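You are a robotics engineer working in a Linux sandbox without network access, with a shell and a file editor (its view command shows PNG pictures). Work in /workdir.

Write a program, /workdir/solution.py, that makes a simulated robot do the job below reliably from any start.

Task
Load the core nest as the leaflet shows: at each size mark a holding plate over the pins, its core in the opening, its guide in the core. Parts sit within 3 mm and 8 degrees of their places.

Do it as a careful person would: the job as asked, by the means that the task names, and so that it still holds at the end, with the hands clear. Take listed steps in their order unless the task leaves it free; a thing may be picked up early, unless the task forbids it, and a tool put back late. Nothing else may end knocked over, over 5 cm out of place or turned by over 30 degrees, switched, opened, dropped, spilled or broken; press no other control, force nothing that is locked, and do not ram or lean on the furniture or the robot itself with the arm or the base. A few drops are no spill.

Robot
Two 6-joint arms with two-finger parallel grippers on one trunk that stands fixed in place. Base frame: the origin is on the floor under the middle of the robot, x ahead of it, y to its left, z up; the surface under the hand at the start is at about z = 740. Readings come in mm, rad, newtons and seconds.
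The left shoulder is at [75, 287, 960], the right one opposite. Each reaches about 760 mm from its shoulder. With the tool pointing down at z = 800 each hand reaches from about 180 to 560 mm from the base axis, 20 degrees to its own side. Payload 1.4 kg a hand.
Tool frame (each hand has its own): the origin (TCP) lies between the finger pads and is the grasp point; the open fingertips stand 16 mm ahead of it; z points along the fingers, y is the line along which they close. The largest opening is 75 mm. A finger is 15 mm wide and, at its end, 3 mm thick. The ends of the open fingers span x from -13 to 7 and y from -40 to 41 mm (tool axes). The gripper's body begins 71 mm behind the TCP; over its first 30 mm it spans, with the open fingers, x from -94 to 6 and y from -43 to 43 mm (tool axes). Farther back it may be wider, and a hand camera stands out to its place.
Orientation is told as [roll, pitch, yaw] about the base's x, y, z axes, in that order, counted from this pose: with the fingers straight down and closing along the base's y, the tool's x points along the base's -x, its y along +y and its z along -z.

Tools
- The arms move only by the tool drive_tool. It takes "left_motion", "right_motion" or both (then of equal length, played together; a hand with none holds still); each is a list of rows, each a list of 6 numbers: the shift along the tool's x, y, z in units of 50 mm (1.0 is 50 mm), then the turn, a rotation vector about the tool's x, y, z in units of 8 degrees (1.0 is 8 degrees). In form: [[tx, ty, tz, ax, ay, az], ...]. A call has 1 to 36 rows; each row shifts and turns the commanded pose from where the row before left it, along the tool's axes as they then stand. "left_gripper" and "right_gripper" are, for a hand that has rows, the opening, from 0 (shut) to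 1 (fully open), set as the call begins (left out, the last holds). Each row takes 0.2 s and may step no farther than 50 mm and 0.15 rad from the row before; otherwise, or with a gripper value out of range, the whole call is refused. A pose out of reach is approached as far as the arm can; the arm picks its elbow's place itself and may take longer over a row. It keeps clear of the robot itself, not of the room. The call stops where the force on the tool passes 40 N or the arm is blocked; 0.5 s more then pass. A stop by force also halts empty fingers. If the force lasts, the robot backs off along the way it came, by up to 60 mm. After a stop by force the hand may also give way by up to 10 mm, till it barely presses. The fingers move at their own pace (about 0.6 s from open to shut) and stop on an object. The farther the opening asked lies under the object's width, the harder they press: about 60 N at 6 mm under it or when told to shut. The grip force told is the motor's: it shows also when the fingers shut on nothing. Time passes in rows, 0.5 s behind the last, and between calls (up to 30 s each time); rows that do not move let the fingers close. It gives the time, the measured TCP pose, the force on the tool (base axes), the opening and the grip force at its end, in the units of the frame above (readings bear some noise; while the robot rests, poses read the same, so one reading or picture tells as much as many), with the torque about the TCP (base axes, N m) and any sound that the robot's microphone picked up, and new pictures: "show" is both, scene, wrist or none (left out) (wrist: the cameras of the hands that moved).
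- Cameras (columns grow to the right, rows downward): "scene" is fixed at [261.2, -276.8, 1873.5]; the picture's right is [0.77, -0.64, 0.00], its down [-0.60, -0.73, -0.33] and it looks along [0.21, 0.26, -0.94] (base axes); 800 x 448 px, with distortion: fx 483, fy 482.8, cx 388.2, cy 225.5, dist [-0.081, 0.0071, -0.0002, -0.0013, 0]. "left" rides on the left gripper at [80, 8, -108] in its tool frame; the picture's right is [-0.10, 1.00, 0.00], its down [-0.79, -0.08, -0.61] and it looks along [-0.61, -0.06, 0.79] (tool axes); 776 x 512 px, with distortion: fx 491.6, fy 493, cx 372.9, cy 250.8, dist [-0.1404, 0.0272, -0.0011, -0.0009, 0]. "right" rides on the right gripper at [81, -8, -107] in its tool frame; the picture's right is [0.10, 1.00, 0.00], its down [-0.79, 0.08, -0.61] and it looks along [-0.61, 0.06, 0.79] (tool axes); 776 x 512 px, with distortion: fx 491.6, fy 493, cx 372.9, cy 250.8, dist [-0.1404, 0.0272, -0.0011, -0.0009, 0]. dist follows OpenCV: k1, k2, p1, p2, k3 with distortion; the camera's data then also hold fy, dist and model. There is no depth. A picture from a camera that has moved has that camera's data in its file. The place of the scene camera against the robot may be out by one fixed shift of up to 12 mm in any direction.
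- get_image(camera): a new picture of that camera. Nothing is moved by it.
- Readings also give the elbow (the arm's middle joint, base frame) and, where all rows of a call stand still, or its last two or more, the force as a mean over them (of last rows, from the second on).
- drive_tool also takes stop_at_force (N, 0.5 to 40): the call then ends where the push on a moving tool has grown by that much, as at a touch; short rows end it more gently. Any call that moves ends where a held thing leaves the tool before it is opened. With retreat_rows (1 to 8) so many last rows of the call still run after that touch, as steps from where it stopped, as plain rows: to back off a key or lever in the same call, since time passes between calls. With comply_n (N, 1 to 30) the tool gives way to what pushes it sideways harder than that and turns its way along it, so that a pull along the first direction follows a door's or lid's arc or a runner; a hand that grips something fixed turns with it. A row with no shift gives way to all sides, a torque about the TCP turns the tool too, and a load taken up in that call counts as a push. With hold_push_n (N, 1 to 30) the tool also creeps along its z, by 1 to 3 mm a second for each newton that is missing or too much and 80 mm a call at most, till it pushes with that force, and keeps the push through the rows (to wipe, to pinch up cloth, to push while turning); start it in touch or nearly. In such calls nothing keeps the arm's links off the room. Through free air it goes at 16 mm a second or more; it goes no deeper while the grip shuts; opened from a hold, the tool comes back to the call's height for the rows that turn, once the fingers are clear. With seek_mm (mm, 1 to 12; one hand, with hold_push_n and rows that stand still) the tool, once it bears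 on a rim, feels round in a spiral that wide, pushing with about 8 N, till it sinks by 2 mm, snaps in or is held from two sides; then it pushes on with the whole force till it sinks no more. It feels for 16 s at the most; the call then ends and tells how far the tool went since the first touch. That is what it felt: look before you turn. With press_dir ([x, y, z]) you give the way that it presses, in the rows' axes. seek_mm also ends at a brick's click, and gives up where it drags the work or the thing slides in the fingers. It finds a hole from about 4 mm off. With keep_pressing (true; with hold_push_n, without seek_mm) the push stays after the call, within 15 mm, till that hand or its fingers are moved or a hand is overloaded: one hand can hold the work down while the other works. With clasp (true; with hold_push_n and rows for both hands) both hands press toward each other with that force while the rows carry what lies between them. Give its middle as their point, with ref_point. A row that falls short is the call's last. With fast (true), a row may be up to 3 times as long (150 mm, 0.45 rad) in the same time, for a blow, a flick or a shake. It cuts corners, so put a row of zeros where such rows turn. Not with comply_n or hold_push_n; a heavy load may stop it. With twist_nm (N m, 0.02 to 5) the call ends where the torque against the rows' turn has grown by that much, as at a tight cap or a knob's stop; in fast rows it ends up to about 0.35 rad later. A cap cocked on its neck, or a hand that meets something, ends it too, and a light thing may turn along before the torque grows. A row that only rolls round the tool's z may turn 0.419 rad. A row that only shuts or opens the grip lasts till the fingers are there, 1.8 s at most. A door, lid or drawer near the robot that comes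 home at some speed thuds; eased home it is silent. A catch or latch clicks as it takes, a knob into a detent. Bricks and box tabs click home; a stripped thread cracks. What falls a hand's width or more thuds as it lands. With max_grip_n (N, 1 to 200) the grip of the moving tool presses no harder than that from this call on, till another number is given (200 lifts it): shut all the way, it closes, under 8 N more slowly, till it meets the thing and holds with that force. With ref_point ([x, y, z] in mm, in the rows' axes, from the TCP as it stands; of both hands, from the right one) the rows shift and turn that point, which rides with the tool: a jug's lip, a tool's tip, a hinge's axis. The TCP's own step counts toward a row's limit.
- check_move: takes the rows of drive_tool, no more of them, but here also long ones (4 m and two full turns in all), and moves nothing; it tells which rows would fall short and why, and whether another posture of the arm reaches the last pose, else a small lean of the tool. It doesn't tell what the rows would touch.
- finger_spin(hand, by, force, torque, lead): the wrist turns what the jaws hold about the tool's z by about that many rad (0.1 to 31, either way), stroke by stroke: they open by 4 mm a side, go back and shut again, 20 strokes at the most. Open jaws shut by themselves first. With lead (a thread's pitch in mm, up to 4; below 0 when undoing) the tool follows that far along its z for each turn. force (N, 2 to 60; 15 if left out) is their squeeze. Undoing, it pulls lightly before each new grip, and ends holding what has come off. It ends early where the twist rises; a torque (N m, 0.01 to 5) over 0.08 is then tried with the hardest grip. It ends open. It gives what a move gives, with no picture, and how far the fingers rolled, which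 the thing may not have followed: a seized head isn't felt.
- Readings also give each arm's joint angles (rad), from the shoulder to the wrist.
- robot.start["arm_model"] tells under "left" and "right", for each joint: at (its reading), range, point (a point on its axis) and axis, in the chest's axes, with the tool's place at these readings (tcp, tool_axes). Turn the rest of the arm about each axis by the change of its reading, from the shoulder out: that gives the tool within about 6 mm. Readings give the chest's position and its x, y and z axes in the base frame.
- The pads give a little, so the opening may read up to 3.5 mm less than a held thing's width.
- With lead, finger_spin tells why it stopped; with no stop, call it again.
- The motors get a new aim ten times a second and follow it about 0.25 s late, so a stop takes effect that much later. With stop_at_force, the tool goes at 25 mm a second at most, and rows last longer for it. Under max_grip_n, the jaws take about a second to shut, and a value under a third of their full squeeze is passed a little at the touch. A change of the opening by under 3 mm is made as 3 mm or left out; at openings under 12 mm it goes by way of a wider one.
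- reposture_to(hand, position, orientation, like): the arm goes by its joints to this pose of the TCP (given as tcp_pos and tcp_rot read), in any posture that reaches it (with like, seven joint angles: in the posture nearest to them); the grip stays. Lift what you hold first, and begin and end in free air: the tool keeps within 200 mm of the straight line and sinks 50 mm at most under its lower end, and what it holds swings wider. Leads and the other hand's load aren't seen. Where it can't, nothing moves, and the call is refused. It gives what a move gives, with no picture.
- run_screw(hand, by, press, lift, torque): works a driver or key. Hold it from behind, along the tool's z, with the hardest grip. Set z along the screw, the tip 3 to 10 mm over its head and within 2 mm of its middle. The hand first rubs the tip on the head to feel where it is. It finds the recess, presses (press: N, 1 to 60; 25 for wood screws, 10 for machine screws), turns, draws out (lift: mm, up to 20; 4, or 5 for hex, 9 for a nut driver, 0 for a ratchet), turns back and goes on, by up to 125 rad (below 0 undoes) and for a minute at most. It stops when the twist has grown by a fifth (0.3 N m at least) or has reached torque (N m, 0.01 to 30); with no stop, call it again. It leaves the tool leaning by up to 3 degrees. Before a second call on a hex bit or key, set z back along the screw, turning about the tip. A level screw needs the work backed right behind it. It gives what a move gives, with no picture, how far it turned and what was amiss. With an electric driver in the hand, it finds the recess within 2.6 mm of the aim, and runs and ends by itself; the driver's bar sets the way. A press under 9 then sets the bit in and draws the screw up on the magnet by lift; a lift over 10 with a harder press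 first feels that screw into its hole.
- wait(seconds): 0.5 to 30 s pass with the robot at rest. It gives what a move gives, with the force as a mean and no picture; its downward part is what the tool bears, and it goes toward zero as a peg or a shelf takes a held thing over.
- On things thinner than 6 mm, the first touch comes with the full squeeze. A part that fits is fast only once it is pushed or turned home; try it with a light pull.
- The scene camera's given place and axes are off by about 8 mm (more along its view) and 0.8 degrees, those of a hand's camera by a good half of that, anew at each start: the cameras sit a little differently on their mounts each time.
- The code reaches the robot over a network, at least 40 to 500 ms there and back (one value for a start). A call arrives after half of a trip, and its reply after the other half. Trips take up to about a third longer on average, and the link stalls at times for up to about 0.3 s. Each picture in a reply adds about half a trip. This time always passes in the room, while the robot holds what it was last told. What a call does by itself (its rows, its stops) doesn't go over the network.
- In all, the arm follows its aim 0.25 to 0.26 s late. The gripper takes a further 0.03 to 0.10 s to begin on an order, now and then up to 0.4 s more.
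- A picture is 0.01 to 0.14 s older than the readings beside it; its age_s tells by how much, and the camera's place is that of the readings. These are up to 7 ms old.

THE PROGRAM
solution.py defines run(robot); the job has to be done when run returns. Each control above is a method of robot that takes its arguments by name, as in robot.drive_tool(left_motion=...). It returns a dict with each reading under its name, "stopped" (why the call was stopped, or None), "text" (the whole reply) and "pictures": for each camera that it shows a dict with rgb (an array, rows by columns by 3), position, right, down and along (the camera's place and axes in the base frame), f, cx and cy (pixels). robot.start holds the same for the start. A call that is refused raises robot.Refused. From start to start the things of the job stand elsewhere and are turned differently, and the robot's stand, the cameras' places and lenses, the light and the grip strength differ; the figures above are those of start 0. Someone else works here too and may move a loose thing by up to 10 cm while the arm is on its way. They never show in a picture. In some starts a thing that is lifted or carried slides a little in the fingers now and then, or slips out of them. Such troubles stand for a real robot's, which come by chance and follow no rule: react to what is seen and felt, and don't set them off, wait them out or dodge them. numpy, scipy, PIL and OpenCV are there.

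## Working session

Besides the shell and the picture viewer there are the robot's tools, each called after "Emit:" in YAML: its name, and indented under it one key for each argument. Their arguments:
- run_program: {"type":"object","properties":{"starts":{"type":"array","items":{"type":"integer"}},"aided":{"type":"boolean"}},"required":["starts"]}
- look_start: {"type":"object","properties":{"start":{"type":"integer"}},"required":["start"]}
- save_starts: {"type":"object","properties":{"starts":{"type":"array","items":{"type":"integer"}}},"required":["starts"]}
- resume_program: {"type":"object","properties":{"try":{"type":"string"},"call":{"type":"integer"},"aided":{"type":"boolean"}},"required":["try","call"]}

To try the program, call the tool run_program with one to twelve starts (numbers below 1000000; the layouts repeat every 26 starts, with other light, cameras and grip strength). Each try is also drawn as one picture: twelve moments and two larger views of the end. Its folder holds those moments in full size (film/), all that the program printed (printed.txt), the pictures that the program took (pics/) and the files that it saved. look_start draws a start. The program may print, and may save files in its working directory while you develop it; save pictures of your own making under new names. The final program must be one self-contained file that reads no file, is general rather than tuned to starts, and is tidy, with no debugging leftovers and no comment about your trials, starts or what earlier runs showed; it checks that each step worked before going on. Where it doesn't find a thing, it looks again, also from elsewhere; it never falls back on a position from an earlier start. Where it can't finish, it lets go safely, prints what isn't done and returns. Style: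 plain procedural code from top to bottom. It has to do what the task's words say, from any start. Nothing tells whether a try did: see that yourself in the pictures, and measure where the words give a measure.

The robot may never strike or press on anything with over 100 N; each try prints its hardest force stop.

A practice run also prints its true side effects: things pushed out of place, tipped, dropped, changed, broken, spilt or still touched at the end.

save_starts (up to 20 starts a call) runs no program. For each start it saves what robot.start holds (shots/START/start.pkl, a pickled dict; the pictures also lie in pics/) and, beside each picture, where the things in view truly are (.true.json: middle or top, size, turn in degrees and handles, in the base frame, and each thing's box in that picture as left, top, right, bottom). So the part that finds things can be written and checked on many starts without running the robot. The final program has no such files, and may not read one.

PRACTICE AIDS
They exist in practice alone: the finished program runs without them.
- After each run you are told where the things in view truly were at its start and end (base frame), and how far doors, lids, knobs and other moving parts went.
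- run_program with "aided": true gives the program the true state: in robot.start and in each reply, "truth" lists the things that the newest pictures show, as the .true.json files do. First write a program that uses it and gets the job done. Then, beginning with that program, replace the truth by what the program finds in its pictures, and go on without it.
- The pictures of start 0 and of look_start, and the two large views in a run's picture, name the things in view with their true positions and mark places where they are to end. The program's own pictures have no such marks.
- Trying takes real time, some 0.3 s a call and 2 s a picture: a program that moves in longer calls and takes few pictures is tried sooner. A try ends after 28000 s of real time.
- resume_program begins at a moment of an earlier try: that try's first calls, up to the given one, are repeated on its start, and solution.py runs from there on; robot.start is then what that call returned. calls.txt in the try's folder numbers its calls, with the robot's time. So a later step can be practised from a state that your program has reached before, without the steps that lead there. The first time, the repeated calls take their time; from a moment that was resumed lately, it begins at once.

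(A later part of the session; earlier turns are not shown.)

```bash
cd /workdir; ls -la . src dev tmp runs; cat src/a_geometry.py
```

```text
.:
total 44
drwxr-xr-x  9 agent agent 4096 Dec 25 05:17 .
drwxr-xr-x 22 root  root  4096 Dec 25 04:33 ..
drwxr-xr-x  2 agent agent 4096 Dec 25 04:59 dev
drwxr-xr-x  2 agent agent 4096 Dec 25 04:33 pics
drwxr-xr-x  8 agent agent 4096 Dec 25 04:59 runs
drwxr-xr-x 42 agent agent 4096 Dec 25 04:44 shots
-rw-r--r--  1 agent agent 4637 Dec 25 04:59 solution.py
drwxr-xr-x  2 agent agent 4096 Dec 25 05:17 src
drwxr-xr-x  3 agent agent 4096 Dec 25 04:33 start0
drwxr-xr-x  2 agent agent 4096 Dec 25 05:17 tmp

dev:
total 36
drwxr-xr-x 2 agent agent 4096 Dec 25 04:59 .
drwxr-xr-x 9 agent agent 4096 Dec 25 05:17 ..
-rw-r--r-- 1 agent agent 2300 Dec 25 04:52 base.py
-rw-r--r-- 1 agent agent 1864 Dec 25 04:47 e1.py
-rw-r--r-- 1 agent agent 1351 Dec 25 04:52 e2.py
-rw-r--r-- 1 agent agent 2337 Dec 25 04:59 e3.py
-rw-r--r-- 1 agent agent  592 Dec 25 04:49 mont.py
-rw-r--r-- 1 agent agent 5286 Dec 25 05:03 vis.py

runs:
total 32
drwxr-xr-x 8 agent agent 4096 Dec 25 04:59 .
drwxr-xr-x 9 agent agent 4096 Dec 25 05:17 ..
drwxr-xr-x 3 agent agent 4096 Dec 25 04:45 003_start2
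drwxr-xr-x 4 agent agent 4096 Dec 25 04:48 004_start2
drwxr-xr-x 4 agent agent 4096 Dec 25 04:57 005_start2
drwxr-xr-x 4 agent agent 4096 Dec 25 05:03 006_start2
drwxr-xr-x 4 agent agent 4096 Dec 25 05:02 006_start3
drwxr-xr-x 4 agent agent 4096 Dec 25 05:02 006_start5

src:
total 32
drwxr-xr-x 2 agent agent  4096 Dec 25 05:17 .
drwxr-xr-x 9 agent agent  4096 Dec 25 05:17 ..
-rw-r--r-- 1 agent agent 10648 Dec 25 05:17 a_geometry.py
-rw-r--r-- 1 agent agent 10211 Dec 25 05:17 b_vision.py

tmp:
total 23868
drwxr-xr-x 2 agent agent    4096 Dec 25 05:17 .
drwxr-xr-x 9 agent agent    4096 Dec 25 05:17 ..
-rw-r--r-- 1 agent agent 8349308 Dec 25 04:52 V.pkl
-rw-r--r-- 1 agent agent  241228 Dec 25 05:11 a.png
-rw-r--r-- 1 agent agent  800944 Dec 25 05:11 b.png
-rw-r--r-- 1 agent agent 1051640 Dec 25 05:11 c.png
-rw-r--r-- 1 agent agent     646 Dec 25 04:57 f1.py
-rw-r--r-- 1 agent agent    1451 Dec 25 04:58 f2.py
-rw-r--r-- 1 agent agent    1702 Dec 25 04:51 g1.py
-rw-r--r-- 1 agent agent     769 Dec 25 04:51 g2.py
-rw-r--r-- 1 agent agent    3194 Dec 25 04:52 g3.py
-rw-r--r-- 1 agent agent    4874 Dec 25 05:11 g4.py
-rw-r--r-- 1 agent agent     742 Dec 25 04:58 h1.py
-rw-r--r-- 1 agent agent    2300 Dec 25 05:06 h2.py
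-rw-r--r-- 1 agent agent    2340 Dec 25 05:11 h3.py
-rw-r--r-- 1 agent agent    2874 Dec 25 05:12 h4.py
-rw-r--r-- 1 agent agent  130621 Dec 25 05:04 k1.pkl
-rw-r--r-- 1 agent agent     553 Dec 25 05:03 k1.py
-rw-r--r-- 1 agent agent    1624 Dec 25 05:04 k2.py
-rw-r--r-- 1 agent agent 2642995 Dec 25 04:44 m0.png
-rw-r--r-- 1 agent agent 2925819 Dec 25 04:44 m12.png
-rw-r--r-- 1 agent agent 2722789 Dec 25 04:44 m18.png
-rw-r--r-- 1 agent agent 2855773 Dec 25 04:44 m24.png
-rw-r--r-- 1 agent agent 2621375 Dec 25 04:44 m6.png
-rw-r--r-- 1 agent agent     405 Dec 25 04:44 mont.py
-rw-r--r-- 1 agent agent     732 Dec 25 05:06 r1.py
-rw-r--r-- 1 agent agent     274 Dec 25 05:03 s1.py
-rw-r--r-- 1 agent agent    1186 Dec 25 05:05 s2.py
-rw-r--r-- 1 agent agent    1233 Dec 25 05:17 t1.py
"""Loads the core nest: three holding plates, then their cores, then their guides.

The hand cameras do the measuring. Edge models of the nest and the parts are fitted to the
pictures; the nest serves to calibrate both arms, and a held part is steered onto its seat by
seeing the two in one picture. Lengths are in mm, angles in rad, poses are 4 x 4 matrices.
"""
from types import SimpleNamespace

import cv2
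import numpy as np
from scipy.optimize import least_squares
from scipy.spatial.transform import Rotation

DEG = np.pi / 180
HANDS = ("left", "right")
SIZES = ("small", "medium", "large")
KINDS = ("plate", "core", "guide")
NEST = ("nest", 1)  # a thing's name is (kind, size)

# The nest's origin is the middle of its top, with x from the small mark to the large one.
# A part's origin is the middle of its underside; a plate's x runs through its pin holes.
NEST_TOP = 780.0
NEST_HEIGHT = 40.0
STAND_HEIGHT = 28.0
PITCH = 126.0
PIN_X, PIN_HEIGHT = 42.0, 15.0
PLATE_RADIUS = 52.0
CORE_HALF = (21.0, 25.0, 29.0)
BORE = (10.85, 13.35, 15.85)
SLOT_END = (16.4, 19.9, 23.4)
FLANGE = (14.0, 16.5, 19.0)
PLAY = 0.38
STEM_RADIUS = 8.0
HEIGHT = {"plate": 10.0, "core": 26.0, "guide": 44.0}
SEAT_Z = {"plate": 0.0, "core": 0.0, "guide": 6.0}
RIM_Z = {"plate": PIN_HEIGHT, "core": 10.0, "guide": 26.0}
TURNS = {"plate": 2, "core": 4, "guide": 24}  # ways round in which a part fits

# The gripper, in the tool frame.
DOWN = np.diag([-1.0, 1.0, -1.0])
TIP = np.array([0.5, 0.0, 16.0])
FULL_OPENING = 75.0
FINGER_Z = (-58.0, -35.0, -8.0, 16.0)
FINGER_BACK = (-90.0, -60.0, -28.0, -6.0)
FINGER_THICKNESS = (28.0, 18.5, 7.0, 2.8)


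# ---------------------------------------------------------------- poses

def pose(rotation=np.eye(3), position=(0, 0, 0)):
    T = np.eye(4)
    T[:3, :3], T[:3, 3] = rotation, position
    return T


def rot(vector):
    return cv2.Rodrigues(np.asarray(vector, float))[0]


def rotvec(R):
    return Rotation.from_matrix(R).as_rotvec()


def inv(T):
    return pose(T[:3, :3].T, -T[:3, :3].T @ T[:3, 3])


def apply(T, points):
    return points @ T[:3, :3].T + T[:3, 3]


def shift(x=0.0, y=0.0, z=0.0):
    return pose(position=(x, y, z))


def flat(position, yaw=0.0):
    return pose(rot([0, 0, yaw]), position)


def twist(x):
    """The pose with the rotation vector x[:3] and the position x[3:]."""
    return pose(rot(x[:3]), x[3:6])


def untwist(T):
    return np.r_[rotvec(T[:3, :3]), T[:3, 3]]


def yaw_of(T):
    return np.arctan2(T[1, 0] - T[0, 1], T[0, 0] + T[1, 1])


def tilt_of(T):
    return np.arccos(np.clip(T[2, 2], -1, 1))


def wrap(angle, period=2 * np.pi):
    return (angle + period / 2) % period - period / 2


def tool_axes(yaw, lean=0.0):
    """Fingers down, then leaning ahead, then turned about the vertical."""
    return rot([0, 0, yaw]) @ rot([0, -lean, 0]) @ DOWN


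def grid(*axes):
    return np.stack(np.meshgrid(*axes, indexing="ij"), -1).reshape(-1, len(axes)).astype(float)


# ---------------------------------------------------------------- shapes
# An edge point is a row: place (3), tangent (3), direction of the darker side (3, zero if
# unknown), and a flag for the middle of a yellow line.

def edge_rows(places, tangents, darker=0.0, yellow=0.0):
    rows = np.zeros((len(places), 10))
    rows[:, :3], rows[:, 3:6], rows[:, 6:9], rows[:, 9] = places, tangents, darker, yellow
    return rows


def level_curve(places, normals, z, darker, yellow=0.0):
    """Edge points from complex places and outward normals; darker is 1 outside, -1 inside."""
    outward = np.c_[normals.real, normals.imag, np.zeros(len(places))]
    return edge_rows(np.c_[places.real, places.imag, np.full(len(places), z)],
                     np.cross([0, 0, 1], outward), darker * outward, yellow)


def arc(radius, z, angles, darker=0, x=0.0):
    normals = np.exp(1j * np.asarray(angles))
    return level_curve(x + radius * normals, normals, z, darker)


def circle(radius, z, count, darker=0, x=0.0):
    return arc(radius, z, np.arange(count) * 2 * np.pi / count, darker, x)


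def rounded_square(half, radius, z, darker=0, x=0.0, yellow=0.0):
    along = np.linspace(-0.9, 0.9, 10) * (half - radius)
    corner = np.exp(1j * (np.arange(4) + 0.5) * np.pi / 8)
    quarters = 1j ** np.arange(4)[:, None]
    places = np.r_[half + 1j * along, (half - radius) * (1 + 1j) + radius * corner] * quarters
    normals = np.r_[np.ones(10), corner] * quarters
    return level_curve(x + places.ravel(), normals.ravel(), z, darker, yellow)


def line(start, end, count, darker=0.0):
    start, end = np.array(start, float), np.array(end, float)
    places = start + (np.arange(count)[:, None] + 0.5) / count * (end - start)
    return edge_rows(places, (end - start) / np.linalg.norm(end - start), darker)


def nest_edges():
    edges = [line((-186, 59, 0), (186, 59, 0), 16, (0, -1, 0))]
    for size in range(3):
        x = (size - 1) * PITCH
        edges.append(rounded_square(CORE_HALF[size] - 0.6, 7.8, 0, x=x, yellow=1))
        for z, side in ((-5.0, 1), (-27.6, -1)):
            edges.append(line((x - 42, -60.8, z), (x + 42, -60.8, z), 7, (0, 0, side)))
            end = x + 42.4 * side
            edges.append(line((end, -60.8, -5), (end, -60.8, -27), 4, (side, 0, 0)))
    return edges


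def plate_edges(size):
    half = CORE_HALF[size] + PLAY
    return [circle(PLATE_RADIUS, 10, 72, 1), rounded_square(half, 8.9, 10, -1),
            circle(4.3, 10, 10, -1, PIN_X), circle(4.3, 10, 10, -1, -PIN_X)]


def core_edges(size):
    teeth = np.arange(12) * 30 * DEG
    edges = [rounded_square(CORE_HALF[size], 8.5, 26, 1),
             arc(BORE[size], 26, np.r_[teeth - 0.1, teeth + 0.1], -1),
             arc(SLOT_END[size], 26, teeth + 15 * DEG, -1)]
    for side in (-1, 1):
        outward = np.exp(1j * (teeth + (15 + 7 * side) * DEG))
        edges.append(level_curve((SLOT_END[size] - 2) * outward, 1j * outward, 26, -side))
    return edges


def guide_edges(size, eye):
    toward = np.arctan2(eye[1], eye[0])
    body = BORE[size] - PLAY
    edges = [circle(body, 0, 48), circle(FLANGE[size], 23.8, 48),
             arc(7.0, 44, toward + np.pi + np.linspace(-0.7, 0.7, 6))]
    for radius, low, high, count in ((body, 1, 19, 9), (STEM_RADIUS, 26, 42, 6)):
        graze = np.arccos(min(1.0, radius / (np.hypot(*eye[:2]) + 1e-6)))
        for angle in (toward - graze, toward + graze):
            x, y = radius * np.cos(angle), radius * np.sin(angle)
            edges.append(line((x, y, low), (x, y, high), count))
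    return edges


def edges_of(name, eye, with_foot=False):
    """The edge points of a thing for a camera at eye, all in the thing's own frame."""
    kind, size = name
    if kind == "nest":
        edges = nest_edges()
    elif kind == "plate":
        edges = plate_edges(size) + with_foot * [circle(PLATE_RADIUS, 0, 48, -1)]
    elif kind == "core":
        edges = core_edges(size) + with_foot * [rounded_square(CORE_HALF[size], 8.5, 0, -1)]
    else:
        edges = guide_edges(size, eye)
    return np.vstack(edges)


def finger_edges(opening):
    """The outline of the two fingers' ends as their own camera sees it."""
    edges = []
    for side in (-1, 1):
        y, inward = side * opening / 2, (0, -side, 0)
        edges += [line((6.8, y + side * 2.8, 15), (6.5, y + side * 6.6, -5), 12, inward),
                  line((6.2, y + side * 7.5, -10), (5.8, y + side * 16.1, -30), 10, inward),
                  line((6.5, y + side * 0.3, 16), (6.5, y + side * 1.5, 16), 4, (0, 0, -1)),
                  line((-7.0, y, 14), (-26.1, y, -10), 14, (0, side, 0)),
                  line((4.0, y, 16), (-4.7, y, 16), 4, (0, side, 0))]
    return np.vstack(edges)


def prism(outline_distance, z, low, high):
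    vertical = np.maximum(low - z, z - high)
    inside = np.minimum(np.maximum(outline_distance, vertical), 0)
    return inside + np.hypot(np.maximum(outline_distance, 0), np.maximum(vertical, 0))


def box_distance(x, y, half_x, half_y, radius=0.0):
    return prism(np.abs(x) - half_x + radius, y, radius - half_y, half_y - radius) - radius


def distance_to(name, points):
    """The distance of points from a thing (negative inside), in the thing's own frame."""
    kind, size = name
    x, y, z = np.moveaxis(points, -1, 0)
    radial, half = np.hypot(x, y), CORE_HALF[size]
    if kind == "plate":
        opening = box_distance(x, y, half + PLAY, half + PLAY, 8.9)
        return prism(np.maximum(radial - PLATE_RADIUS, -opening), z, 0, 10)
    if kind == "core":
        return prism(np.maximum(box_distance(x, y, half, half, 8.5), BORE[size] - radial), z, 0, 26)
    if kind == "guide":
        return np.min([prism(radial - BORE[size] + PLAY, z, 0, 20),
                       prism(radial - FLANGE[size], z, 20, 23.8),
                       prism(radial - STEM_RADIUS, z, 20, 43)], axis=0)
    pin = np.abs(np.abs(x) - PITCH * (np.abs(x) > PITCH / 2)) - PIN_X
    return np.min([prism(box_distance(x, y, 186.5, 60), z, -30, 0),
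                   prism(box_distance(x, y, 214, 66), z, -NEST_HEIGHT, -30),
                   prism(np.hypot(pin, y) - 4, z, 0, PIN_HEIGHT)], axis=0)


def inside_gripper(points, opening, margin):
    x, y, z = np.moveaxis(points, -1, 0)
    beyond = np.abs(y) - opening / 2
    finger = ((z < 16 + margin) & (z > -58) & (x < 6.5 + margin) & (beyond > -margin)
              & (x > np.interp(z, FINGER_Z, FINGER_BACK) - margin)
              & (beyond < np.interp(z, FINGER_Z, FINGER_THICKNESS) + margin))
    return finger | ((z < -53) & (x < 9) & (x > -94) & (np.abs(y) < 70))


def gripper_points(opening):
    """Points spread over the fingers, the body, the wrist and the camera."""
    z, across, out, side = grid(np.linspace(-58, 16, 16), np.linspace(0, 1, 5), (0, 1), (-1, 1)).T
    thickness = np.interp(z, FINGER_Z, FINGER_THICKNESS)
    fingers = np.c_[6.5 + across * (np.interp(z, FINGER_Z, FINGER_BACK) - 6.5),
                    side * (opening / 2 + out * thickness), z]
    half = max(45.0, opening / 2 + 28)
    body = grid(np.linspace(-94, 8, 6), np.linspace(-half, half, 7), (-60, -80, -100))
    wrist = grid((-85, -44, -3), (-40, 0, 40), (-130, -170, -210))
    camera = grid((30, 50, 68, 80, 94), (-20, 0, 20), (-120, -96))
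    return np.vstack([fingers, body, wrist, camera])


def part_points(name):
    """Points spread over a part's outside."""
    kind, size = name
    if kind == "core":
        rings = [rounded_square(CORE_HALF[size], 8.5, z)[::2] for z in (0, 26)]
    else:
        radius = PLATE_RADIUS if kind == "plate" else FLANGE[size]
        rings = [circle(radius, z, 24) for z in (0, HEIGHT[kind] / 2, HEIGHT[kind])]
    return np.vstack(rings)[:, :3]
```

```bash
cd /workdir; cat src/b_vision.py; cat dev/base.py; cat dev/e3.py
```

```text
# ---------------------------------------------------------------- pictures

EDGE_CONTRAST = 0.035  # the weakest edge that counts, as a share of the picture's brightness
RESTING = np.array([0.7 * DEG, 0.7 * DEG, 20 * DEG, 20, 20, 3])  # how far a fit may stray
LOOSE = np.array([6 * DEG, 6 * DEG, 20 * DEG, 30, 30, 20])


def make_view(picture, tool, mount, opening):
    """A picture made ready for fitting, with the poses of its tool and its camera."""
    rgb = picture["rgb"].astype(np.float32)
    rgb = cv2.GaussianBlur(rgb / np.percentile(rgb[::4, ::4], 80), (0, 0), 0.8)
    yellow = cv2.GaussianBlur(rgb[..., 0] + rgb[..., 1] - 2 * rgb[..., 2], (0, 0), 0.7)
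    yellow = cv2.morphologyEx(yellow, cv2.MORPH_TOPHAT, np.ones((13, 13), np.uint8))
    return SimpleNamespace(picture=picture, rgb=rgb, yellow=yellow, fields={}, tool=tool,
                           camera=tool @ mount, opening=opening)


def project(view, points):
    p = view.picture
    local = apply(inv(view.camera), points)
    depth = np.maximum(local[..., 2], 1e-3)
    x, y = np.clip(local[..., 0] / depth, -1.5, 1.5), np.clip(local[..., 1] / depth, -1.5, 1.5)
    k1, k2, p1, p2, k3 = p["dist"]
    r2 = x * x + y * y
    scale = 1 + r2 * (k1 + r2 * (k2 + r2 * k3))
    return np.stack([p["cx"] + p["f"] * (x * scale + 2 * p1 * x * y + p2 * (r2 + 2 * x * x)),
                     p["cy"] + p["fy"] * (y * scale + p1 * (r2 + 2 * y * y) + 2 * p2 * x * y)], -1)


def on_plane(view, pixels, z):
    """Where the rays through these pixels meet the level z."""
    p = view.picture
    matrix = np.array([[p["f"], 0, p["cx"]], [0, p["fy"], p["cy"]], [0, 0, 1]])
    rays = cv2.undistortPoints(pixels.reshape(-1, 1, 2), matrix, np.array(p["dist"]))[:, 0]
    rays = np.c_[rays, np.ones(len(rays))] @ view.camera[:3, :3].T
    eye = view.camera[:3, 3]
    return eye + rays * ((z - eye[2]) / np.minimum(rays[:, 2:], -1e-3))


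def sample(image, pixels):
    pixels = pixels.astype(np.float32)
    pieces = np.array_split(pixels, len(pixels) // 30000 + 1)
    return np.concatenate([cv2.remap(image, piece, None, cv2.INTER_LINEAR) for piece in pieces])


def in_frame(view, pixels, border=6):
    rows, columns = view.yellow.shape
    return ((pixels > border) & (pixels < (columns - border, rows - border))).all(-1)


def visible_edges(view, name, T, things, with_foot=False):
    """The edge points of a thing at T that neither it, the gripper nor other things hide."""
    eye = view.camera[:3, 3]
    edges = edges_of(name, apply(inv(T), eye), with_foot)
    edges = edges[in_frame(view, project(view, apply(T, edges[:, :3])))]
    places = apply(T, edges[:, :3])[:, None]
    rays = eye - places
    length = np.linalg.norm(rays, axis=2, keepdims=True)
    near_eye = eye - rays / length * np.minimum(np.arange(60, 220, 2.0)[:, None], length)
    hidden = inside_gripper(apply(inv(view.tool), near_eye), view.opening, 1.2).any(1)
    near_place = places + rays / length * np.geomspace(1.5, 130, 36)[:, None]
    hidden |= (distance_to(name, apply(inv(T), near_place)) < -0.2).any(1)
    for other, where in things.items():
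        if other != name and (other == NEST or np.linalg.norm(where[:3, 3] - T[:3, 3]) < 330):
            slack = -2.5 if other == NEST and name[0] != "nest" else 0.3
            hidden |= (distance_to(other, apply(inv(where), near_place)) < slack).any(1)
    return edges[~hidden]


def image_normals(view, places, tangents):
    pixels = project(view, places)
    along = project(view, places + 0.05 * tangents) - pixels
    normals = np.stack([along[..., 1], -along[..., 0]], -1)
    return pixels, normals / (np.linalg.norm(normals, axis=-1, keepdims=True) + 1e-12)


def measure_edges(view, T, edges, reach):
    """For each edge point: its pixel, its normal, how far off an edge is, whether there is one."""
    places = apply(T, edges[:, :3])
    pixels, normals = image_normals(view, places, edges[:, 3:6] @ T[:3, :3].T)
    darker = project(view, places + 0.05 * edges[:, 6:9] @ T[:3, :3].T) - pixels
    darker = np.sign((darker * normals).sum(1))[:, None]
    steps = np.arange(-reach - 4, reach + 4.1, 0.5)
    across = pixels[:, None] + steps[:, None] * normals[:, None]
    along = (normals[:, ::-1] * (-1, 1))[:, None]
    colour = sum(sample(view.rgb, across + k * along) for k in (-1.5, 0, 1.5)) / 3
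    change = colour[:, 5:-9] - colour[:, 9:-5]
    strength = np.sqrt((change ** 2).mean(2))
    strength *= darker * change.mean(2) > -0.5 * strength
    yellow = cv2.GaussianBlur(sample(view.yellow, across), (15, 1), 3.5)[:, 7:-7] / 4
    strength = np.where(edges[:, 9:] > 0, yellow, strength)
    before, here, after = strength[:, :-2], strength[:, 1:-1], strength[:, 2:]
    peak = (here >= before) & (here > after) & (here > EDGE_CONTRAST) & (before * after > 0)
    offsets = steps[8:-8] + 0.25 * (before - after) / np.minimum(before - 2 * here + after, -1e-9)
    merit = np.log(np.clip(here, 1e-3, 6 * EDGE_CONTRAST)) - np.abs(steps[8:-8]) / reach
    best = np.arange(len(edges)), np.where(peak, merit, -np.inf).argmax(1)
    return pixels, normals, np.where(peak[best], offsets[best], 0), peak[best]


def fit_edges(view, edges, T, prior, spread, reaches):
    """Moves T till its edges lie on the picture's. Gives it and the share of edges that do."""
    stiffness = np.diag(1 / spread ** 2)
    for reach in reaches:
        pixels, normals, offsets, found = measure_edges(view, T, edges, reach)
        slopes = np.stack([((project(view, apply(T @ twist(d), edges[:, :3])) - pixels)
                            * normals).sum(1) * 1e4 for d in np.eye(6) * 1e-4], 1)
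        strayed, step = untwist(inv(prior) @ T), np.zeros(6)
        for scale in np.array([1.0, 0.6, 0.4, 0.3, 0.25, 0.25]) * reach:
            weights = found / (1 + ((offsets - slopes @ step) / scale) ** 2) ** 2
            weighted = slopes.T * weights / (0.3 * reach) ** 2
            step = np.linalg.solve(weighted @ slopes + stiffness,
                                   weighted @ offsets - stiffness @ strayed)
        T = T @ twist(step)
    return T, np.mean(found & (np.abs(offsets - slopes @ step) < 0.7))


def fit_thing(view, name, T, things, spread=RESTING, with_foot=True, reach=8, prior=None):
    """Fits a thing's edges from the pose T on. Gives its pose, its quality and its edge count."""
    prior = T if prior is None else prior
    for reaches in ((reach, 0.6 * reach, 4), (3, 2, 2)):
        edges = visible_edges(view, name, T, things, with_foot)
        if len(edges) < 25:
            return SimpleNamespace(pose=T, quality=0.0, count=0)
        T, quality = fit_edges(view, edges, T, prior, spread, np.round(reaches))
    return SimpleNamespace(pose=T, quality=quality, count=len(edges))


def direction_field(view, yellow, blur):
    """For each pixel, the direction of the edges around it, as a vector of twice their angle."""
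    if (yellow, blur) not in view.fields:
        image = view.yellow[..., None] / 4 if yellow else view.rgb
        dy, dx = np.gradient(image, axis=(0, 1))
        xx, xy, yy = (cv2.GaussianBlur(product.mean(2), (0, 0), 1.0)
                      for product in (dx * dx, dx * dy, dy * dy))
        field = np.dstack([xx - yy, 2 * xy]) / (xx + yy + (0.6 * EDGE_CONTRAST) ** 2)[..., None]
        view.fields[yellow, blur] = cv2.GaussianBlur(field, (0, 0), blur)
    return view.fields[yellow, blur]


def agreement(view, edges, T, shifts, blur):
    """How well the picture's edges agree with a thing's, for each shift of the pose T."""
    places = apply(T, edges[:, :3]) + shifts[:, None]
    pixels, normals = image_normals(view, places, edges[:, 3:6] @ T[:3, :3].T)
    field = sample(direction_field(view, bool(edges[:, 9].all()), blur), pixels)
    nx, ny = normals[..., 0], normals[..., 1]
    return (field[..., 0] * (nx * nx - ny * ny) + field[..., 1] * 2 * nx * ny).mean(1)


def best_match(view, name, poses, shifts, things, blur=2.0):
    """Of these poses with these shifts, the one at which a thing agrees best with the picture."""
    best, best_pose = -np.inf, poses[0]
    for T in poses:
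        edges = visible_edges(view, name, T, things if name != NEST else {}, True)
        if name == NEST:
            edges = edges[edges[:, 9] > 0]
        if len(edges) >= 20:
            scores = agreement(view, edges[::len(edges) // 60 + 1], T, shifts, blur)
            if scores.max() > best:
                best, best_pose = scores.max(), shift(*shifts[scores.argmax()]) @ T
    return best_pose


def level_shifts(span, step):
    steps = np.arange(-span, span + 0.1, step)
    return grid(steps, steps, [0])


def round_spots(view, name, z, count):
    """The likeliest places, at the level z, of the circle that a part shows from above."""
    kind, size = name
    radius, height = {"plate": (PLATE_RADIUS, 10), "core": (BORE[size], 26),
                      "guide": (FLANGE[size], 24)}[kind]
    rows, columns = (np.arange(0, n, 3) for n in view.yellow.shape)
    pixels = grid(rows, columns)[:, ::-1].copy()
    places = on_plane(view, pixels, z + height)
    wanted = np.linalg.norm(places - view.camera[:3, 3], axis=1) < 620
    if kind == "guide":
        red, green, blue = sample(view.rgb, pixels[:, None])[:, 0].T
        wanted &= (red > 0.98 * green) & (red < 1.4 * green) & (green > 1.05 * blue) & (red > 0.6)
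    scores = np.zeros(len(pixels), np.float32)
    if wanted.any():
        scores[wanted] = agreement(view, circle(radius, 0, 20), pose(), places[wanted], 2.0)
    image = scores.reshape(len(rows), len(columns))
    peaks = np.flatnonzero((image == cv2.dilate(image, np.ones((9, 9)))) & (image > 0.1))
    return places[peaks[np.argsort(-scores[peaks])[:count]]] - (0, 0, height)


def fit_upright(view, name, place, things):
    """Fits a part that stands near this place, turned any way."""
    kind = name[0]
    yaws = [0.0] if kind == "guide" else np.arange(0, 2 * np.pi / TURNS[kind], 7.5 * DEG)
    others = {other: T for other, T in things.items()
              if other == NEST or np.linalg.norm(T[:2, 3] - place[:2]) > 15 or other[0] != kind}
    T = best_match(view, name, [flat(place, yaw) for yaw in yaws], level_shifts(4.5, 1.5), {})
    return fit_thing(view, name, T, others, reach=6)
import numpy as np, cv2, pickle, json, time
from scipy.spatial.transform import Rotation as Rot
from scipy.optimize import least_squares
np.set_printoptions(precision=2, suppress=True, linewidth=200)
DOWN = np.diag([-1.0, 1.0, -1.0])
def pose(R, p):
    T = np.eye(4); T[:3, :3] = R; T[:3, 3] = p
    return T
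def inv(T): return pose(T[:3, :3].T, -T[:3, :3].T @ T[:3, 3])
def rot(v): return cv2.Rodrigues(np.asarray(v, float))[0]
def rotvec(R): return Rot.from_matrix(R).as_rotvec()
def tool_rot(yaw, lean=0.0, roll=0.0):
    return rot([0, 0, yaw]) @ rot([0, -lean, 0]) @ rot([roll, 0, 0]) @ DOWN
def read_pose(r, hand):
    return pose(Rot.from_euler('xyz', r[hand + '_tcp_rot']).as_matrix() @ DOWN, r[hand + '_tcp_pos'])
def cam_pose(pic):
    R = np.array([pic['right'], pic['down'], pic['along']]).T
    u, _, vt = np.linalg.svd(R)
    return pose(u @ vt, pic['position'])
def fk(m, q, chest=np.array([0, 0, 960.]), frames=False):
    T = pose(np.eye(3), chest); out = []
    for i in (0, 1, 3, 4, 5, 6):
        a = np.array(m['axis'][i]); a = a / np.linalg.norm(a); p = np.array(m['point'][i])
        out.append((T[:3, :3] @ p + T[:3, 3], T[:3, :3] @ a))
        R = rot(a * (q[i] - m['at'][i]))
        T = T @ pose(R, p - R @ p)
    u, _, vt = np.linalg.svd(np.array(m['tool_axes']).T)
    T = T @ pose(u @ vt, m['tcp'])
    return (T, out) if frames else T
def rows_between(A, B, step=40.0, turn=0.11):
    w = rotvec(A[:3, :3].T @ B[:3, :3]); d = B[:3, 3] - A[:3, 3]
    n = max(1, int(np.ceil(max(np.linalg.norm(d) / step, np.linalg.norm(w) / turn))))
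    rows = []
    for i in range(n):
        R = A[:3, :3] @ rot(w * i / n)
        rows.append([float(x) for x in np.r_[R.T @ d / n / 50, w / n / np.radians(8)]])
    return rows
JI = [0, 1, 3, 4, 5, 6]
def ik(m, T, q0, iters=40):
    q = np.array(q0, float); lo, hi = np.array(m['range']).T
    for _ in range(iters):
        F, fr = fk(m, q, frames=True)
        e = np.r_[T[:3, 3] - F[:3, 3], 200 * rotvec(T[:3, :3] @ F[:3, :3].T)]
        if np.linalg.norm(e) < 0.01: break
        J = np.array([np.r_[np.cross(a, F[:3, 3] - p), 200 * a] for p, a in fr]).T
        dq = np.linalg.solve(J.T @ J + 25 * np.eye(6), J.T @ e)
        q[JI] += dq * min(1, 0.4 / np.abs(dq).max()); q = np.clip(q, lo, hi)
    return q, np.linalg.norm(e)
def run(robot):
    r = robot.start; M = r['arm_model']
    cmd = {h: read_pose(r, h) for h in ('left', 'right')}
    Q = {h: r[h + '_joint angles'] for h in cmd}
    log = []
    def go(h, T, grip=None, show='none', tag='', still=0):
        rows = rows_between(cmd[h], T) + [[0.0]*6]*still
        kw = {h + '_motion': rows, 'show': show}
        if grip is not None: kw[h + '_gripper'] = grip
        r = robot.drive_tool(**kw)
        if r['stopped']: print(tag, r['stopped'])
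        cmd[h] = T; Q[h] = r[h + '_joint angles']
        log.append((tag, h, T, r))
        return r
    d = np.radians
    rng = np.random.default_rng(1)
    home = {'left': pose(tool_rot(0, 0), [300, 330, 950]), 'right': pose(tool_rot(0, 0), [300, -350, 950])}
    for h in home: go(h, home[h], tag='x', show='wrist')
    if r['left_tcp_pos'][0] == 295.6:
        go('left', pose(tool_rot(0, 0), [380, 60, 850]), tag='x')
        go('right', pose(tool_rot(d(90), d(35)), [390, -130, 900]), tag='side', show='wrist')
        go('left', pose(tool_rot(d(-60), 0), [380, 60, 850]), tag='x')
        go('right', pose(tool_rot(d(90), d(35)), [390, -130, 900]), tag='side', show='wrist')
        go('left', pose(tool_rot(d(0), 0), [380, 60, 850]), tag='x')
        go('right', pose(tool_rot(d(90), d(45)), [390, -130, 920]), tag='side', show='wrist')
        for h in ('right', 'left'): go(h, home[h], tag='x')
    for h, sg in (('left', 1), ('right', -1)):
        n = 0
        while n < 16:
            yaw = d(rng.uniform(-25, 75)) * -sg; lean = d(rng.uniform(0, 35))
            R = tool_rot(yaw, lean); aim = np.array([500, rng.uniform(-130, 110), 780])
            p = aim - R @ np.array([-0.55, 0, 0.83]) * rng.uniform(65, 190) - [0, 0, 0]
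            T = pose(R, p)
            if p[2] < 840 or (T @ [80, 0, -108, 1])[2] < 850: continue
            q, e = ik(M[h], T, M[h]['at'])
            if e > 0.1 or q[3] < 0.5 or abs(q[6]) > 1.9 or abs(q[4]) > 1.45: continue
            go(h, T, tag='view', show='wrist'); n += 1
        T0 = pose(tool_rot(0, d(10)), [470, 0 + 60 * sg, 830])
        go(h, T0, tag='step', show='wrist')
        for k in range(10):
            go(h, T0 @ pose(rot(rng.normal(0, .005, 3)), rng.normal(0, 3, 3)), tag='step', show='wrist')
        go(h, home[h], tag='x')
    pickle.dump((robot.start, log), open('e3.pkl', 'wb'))
```

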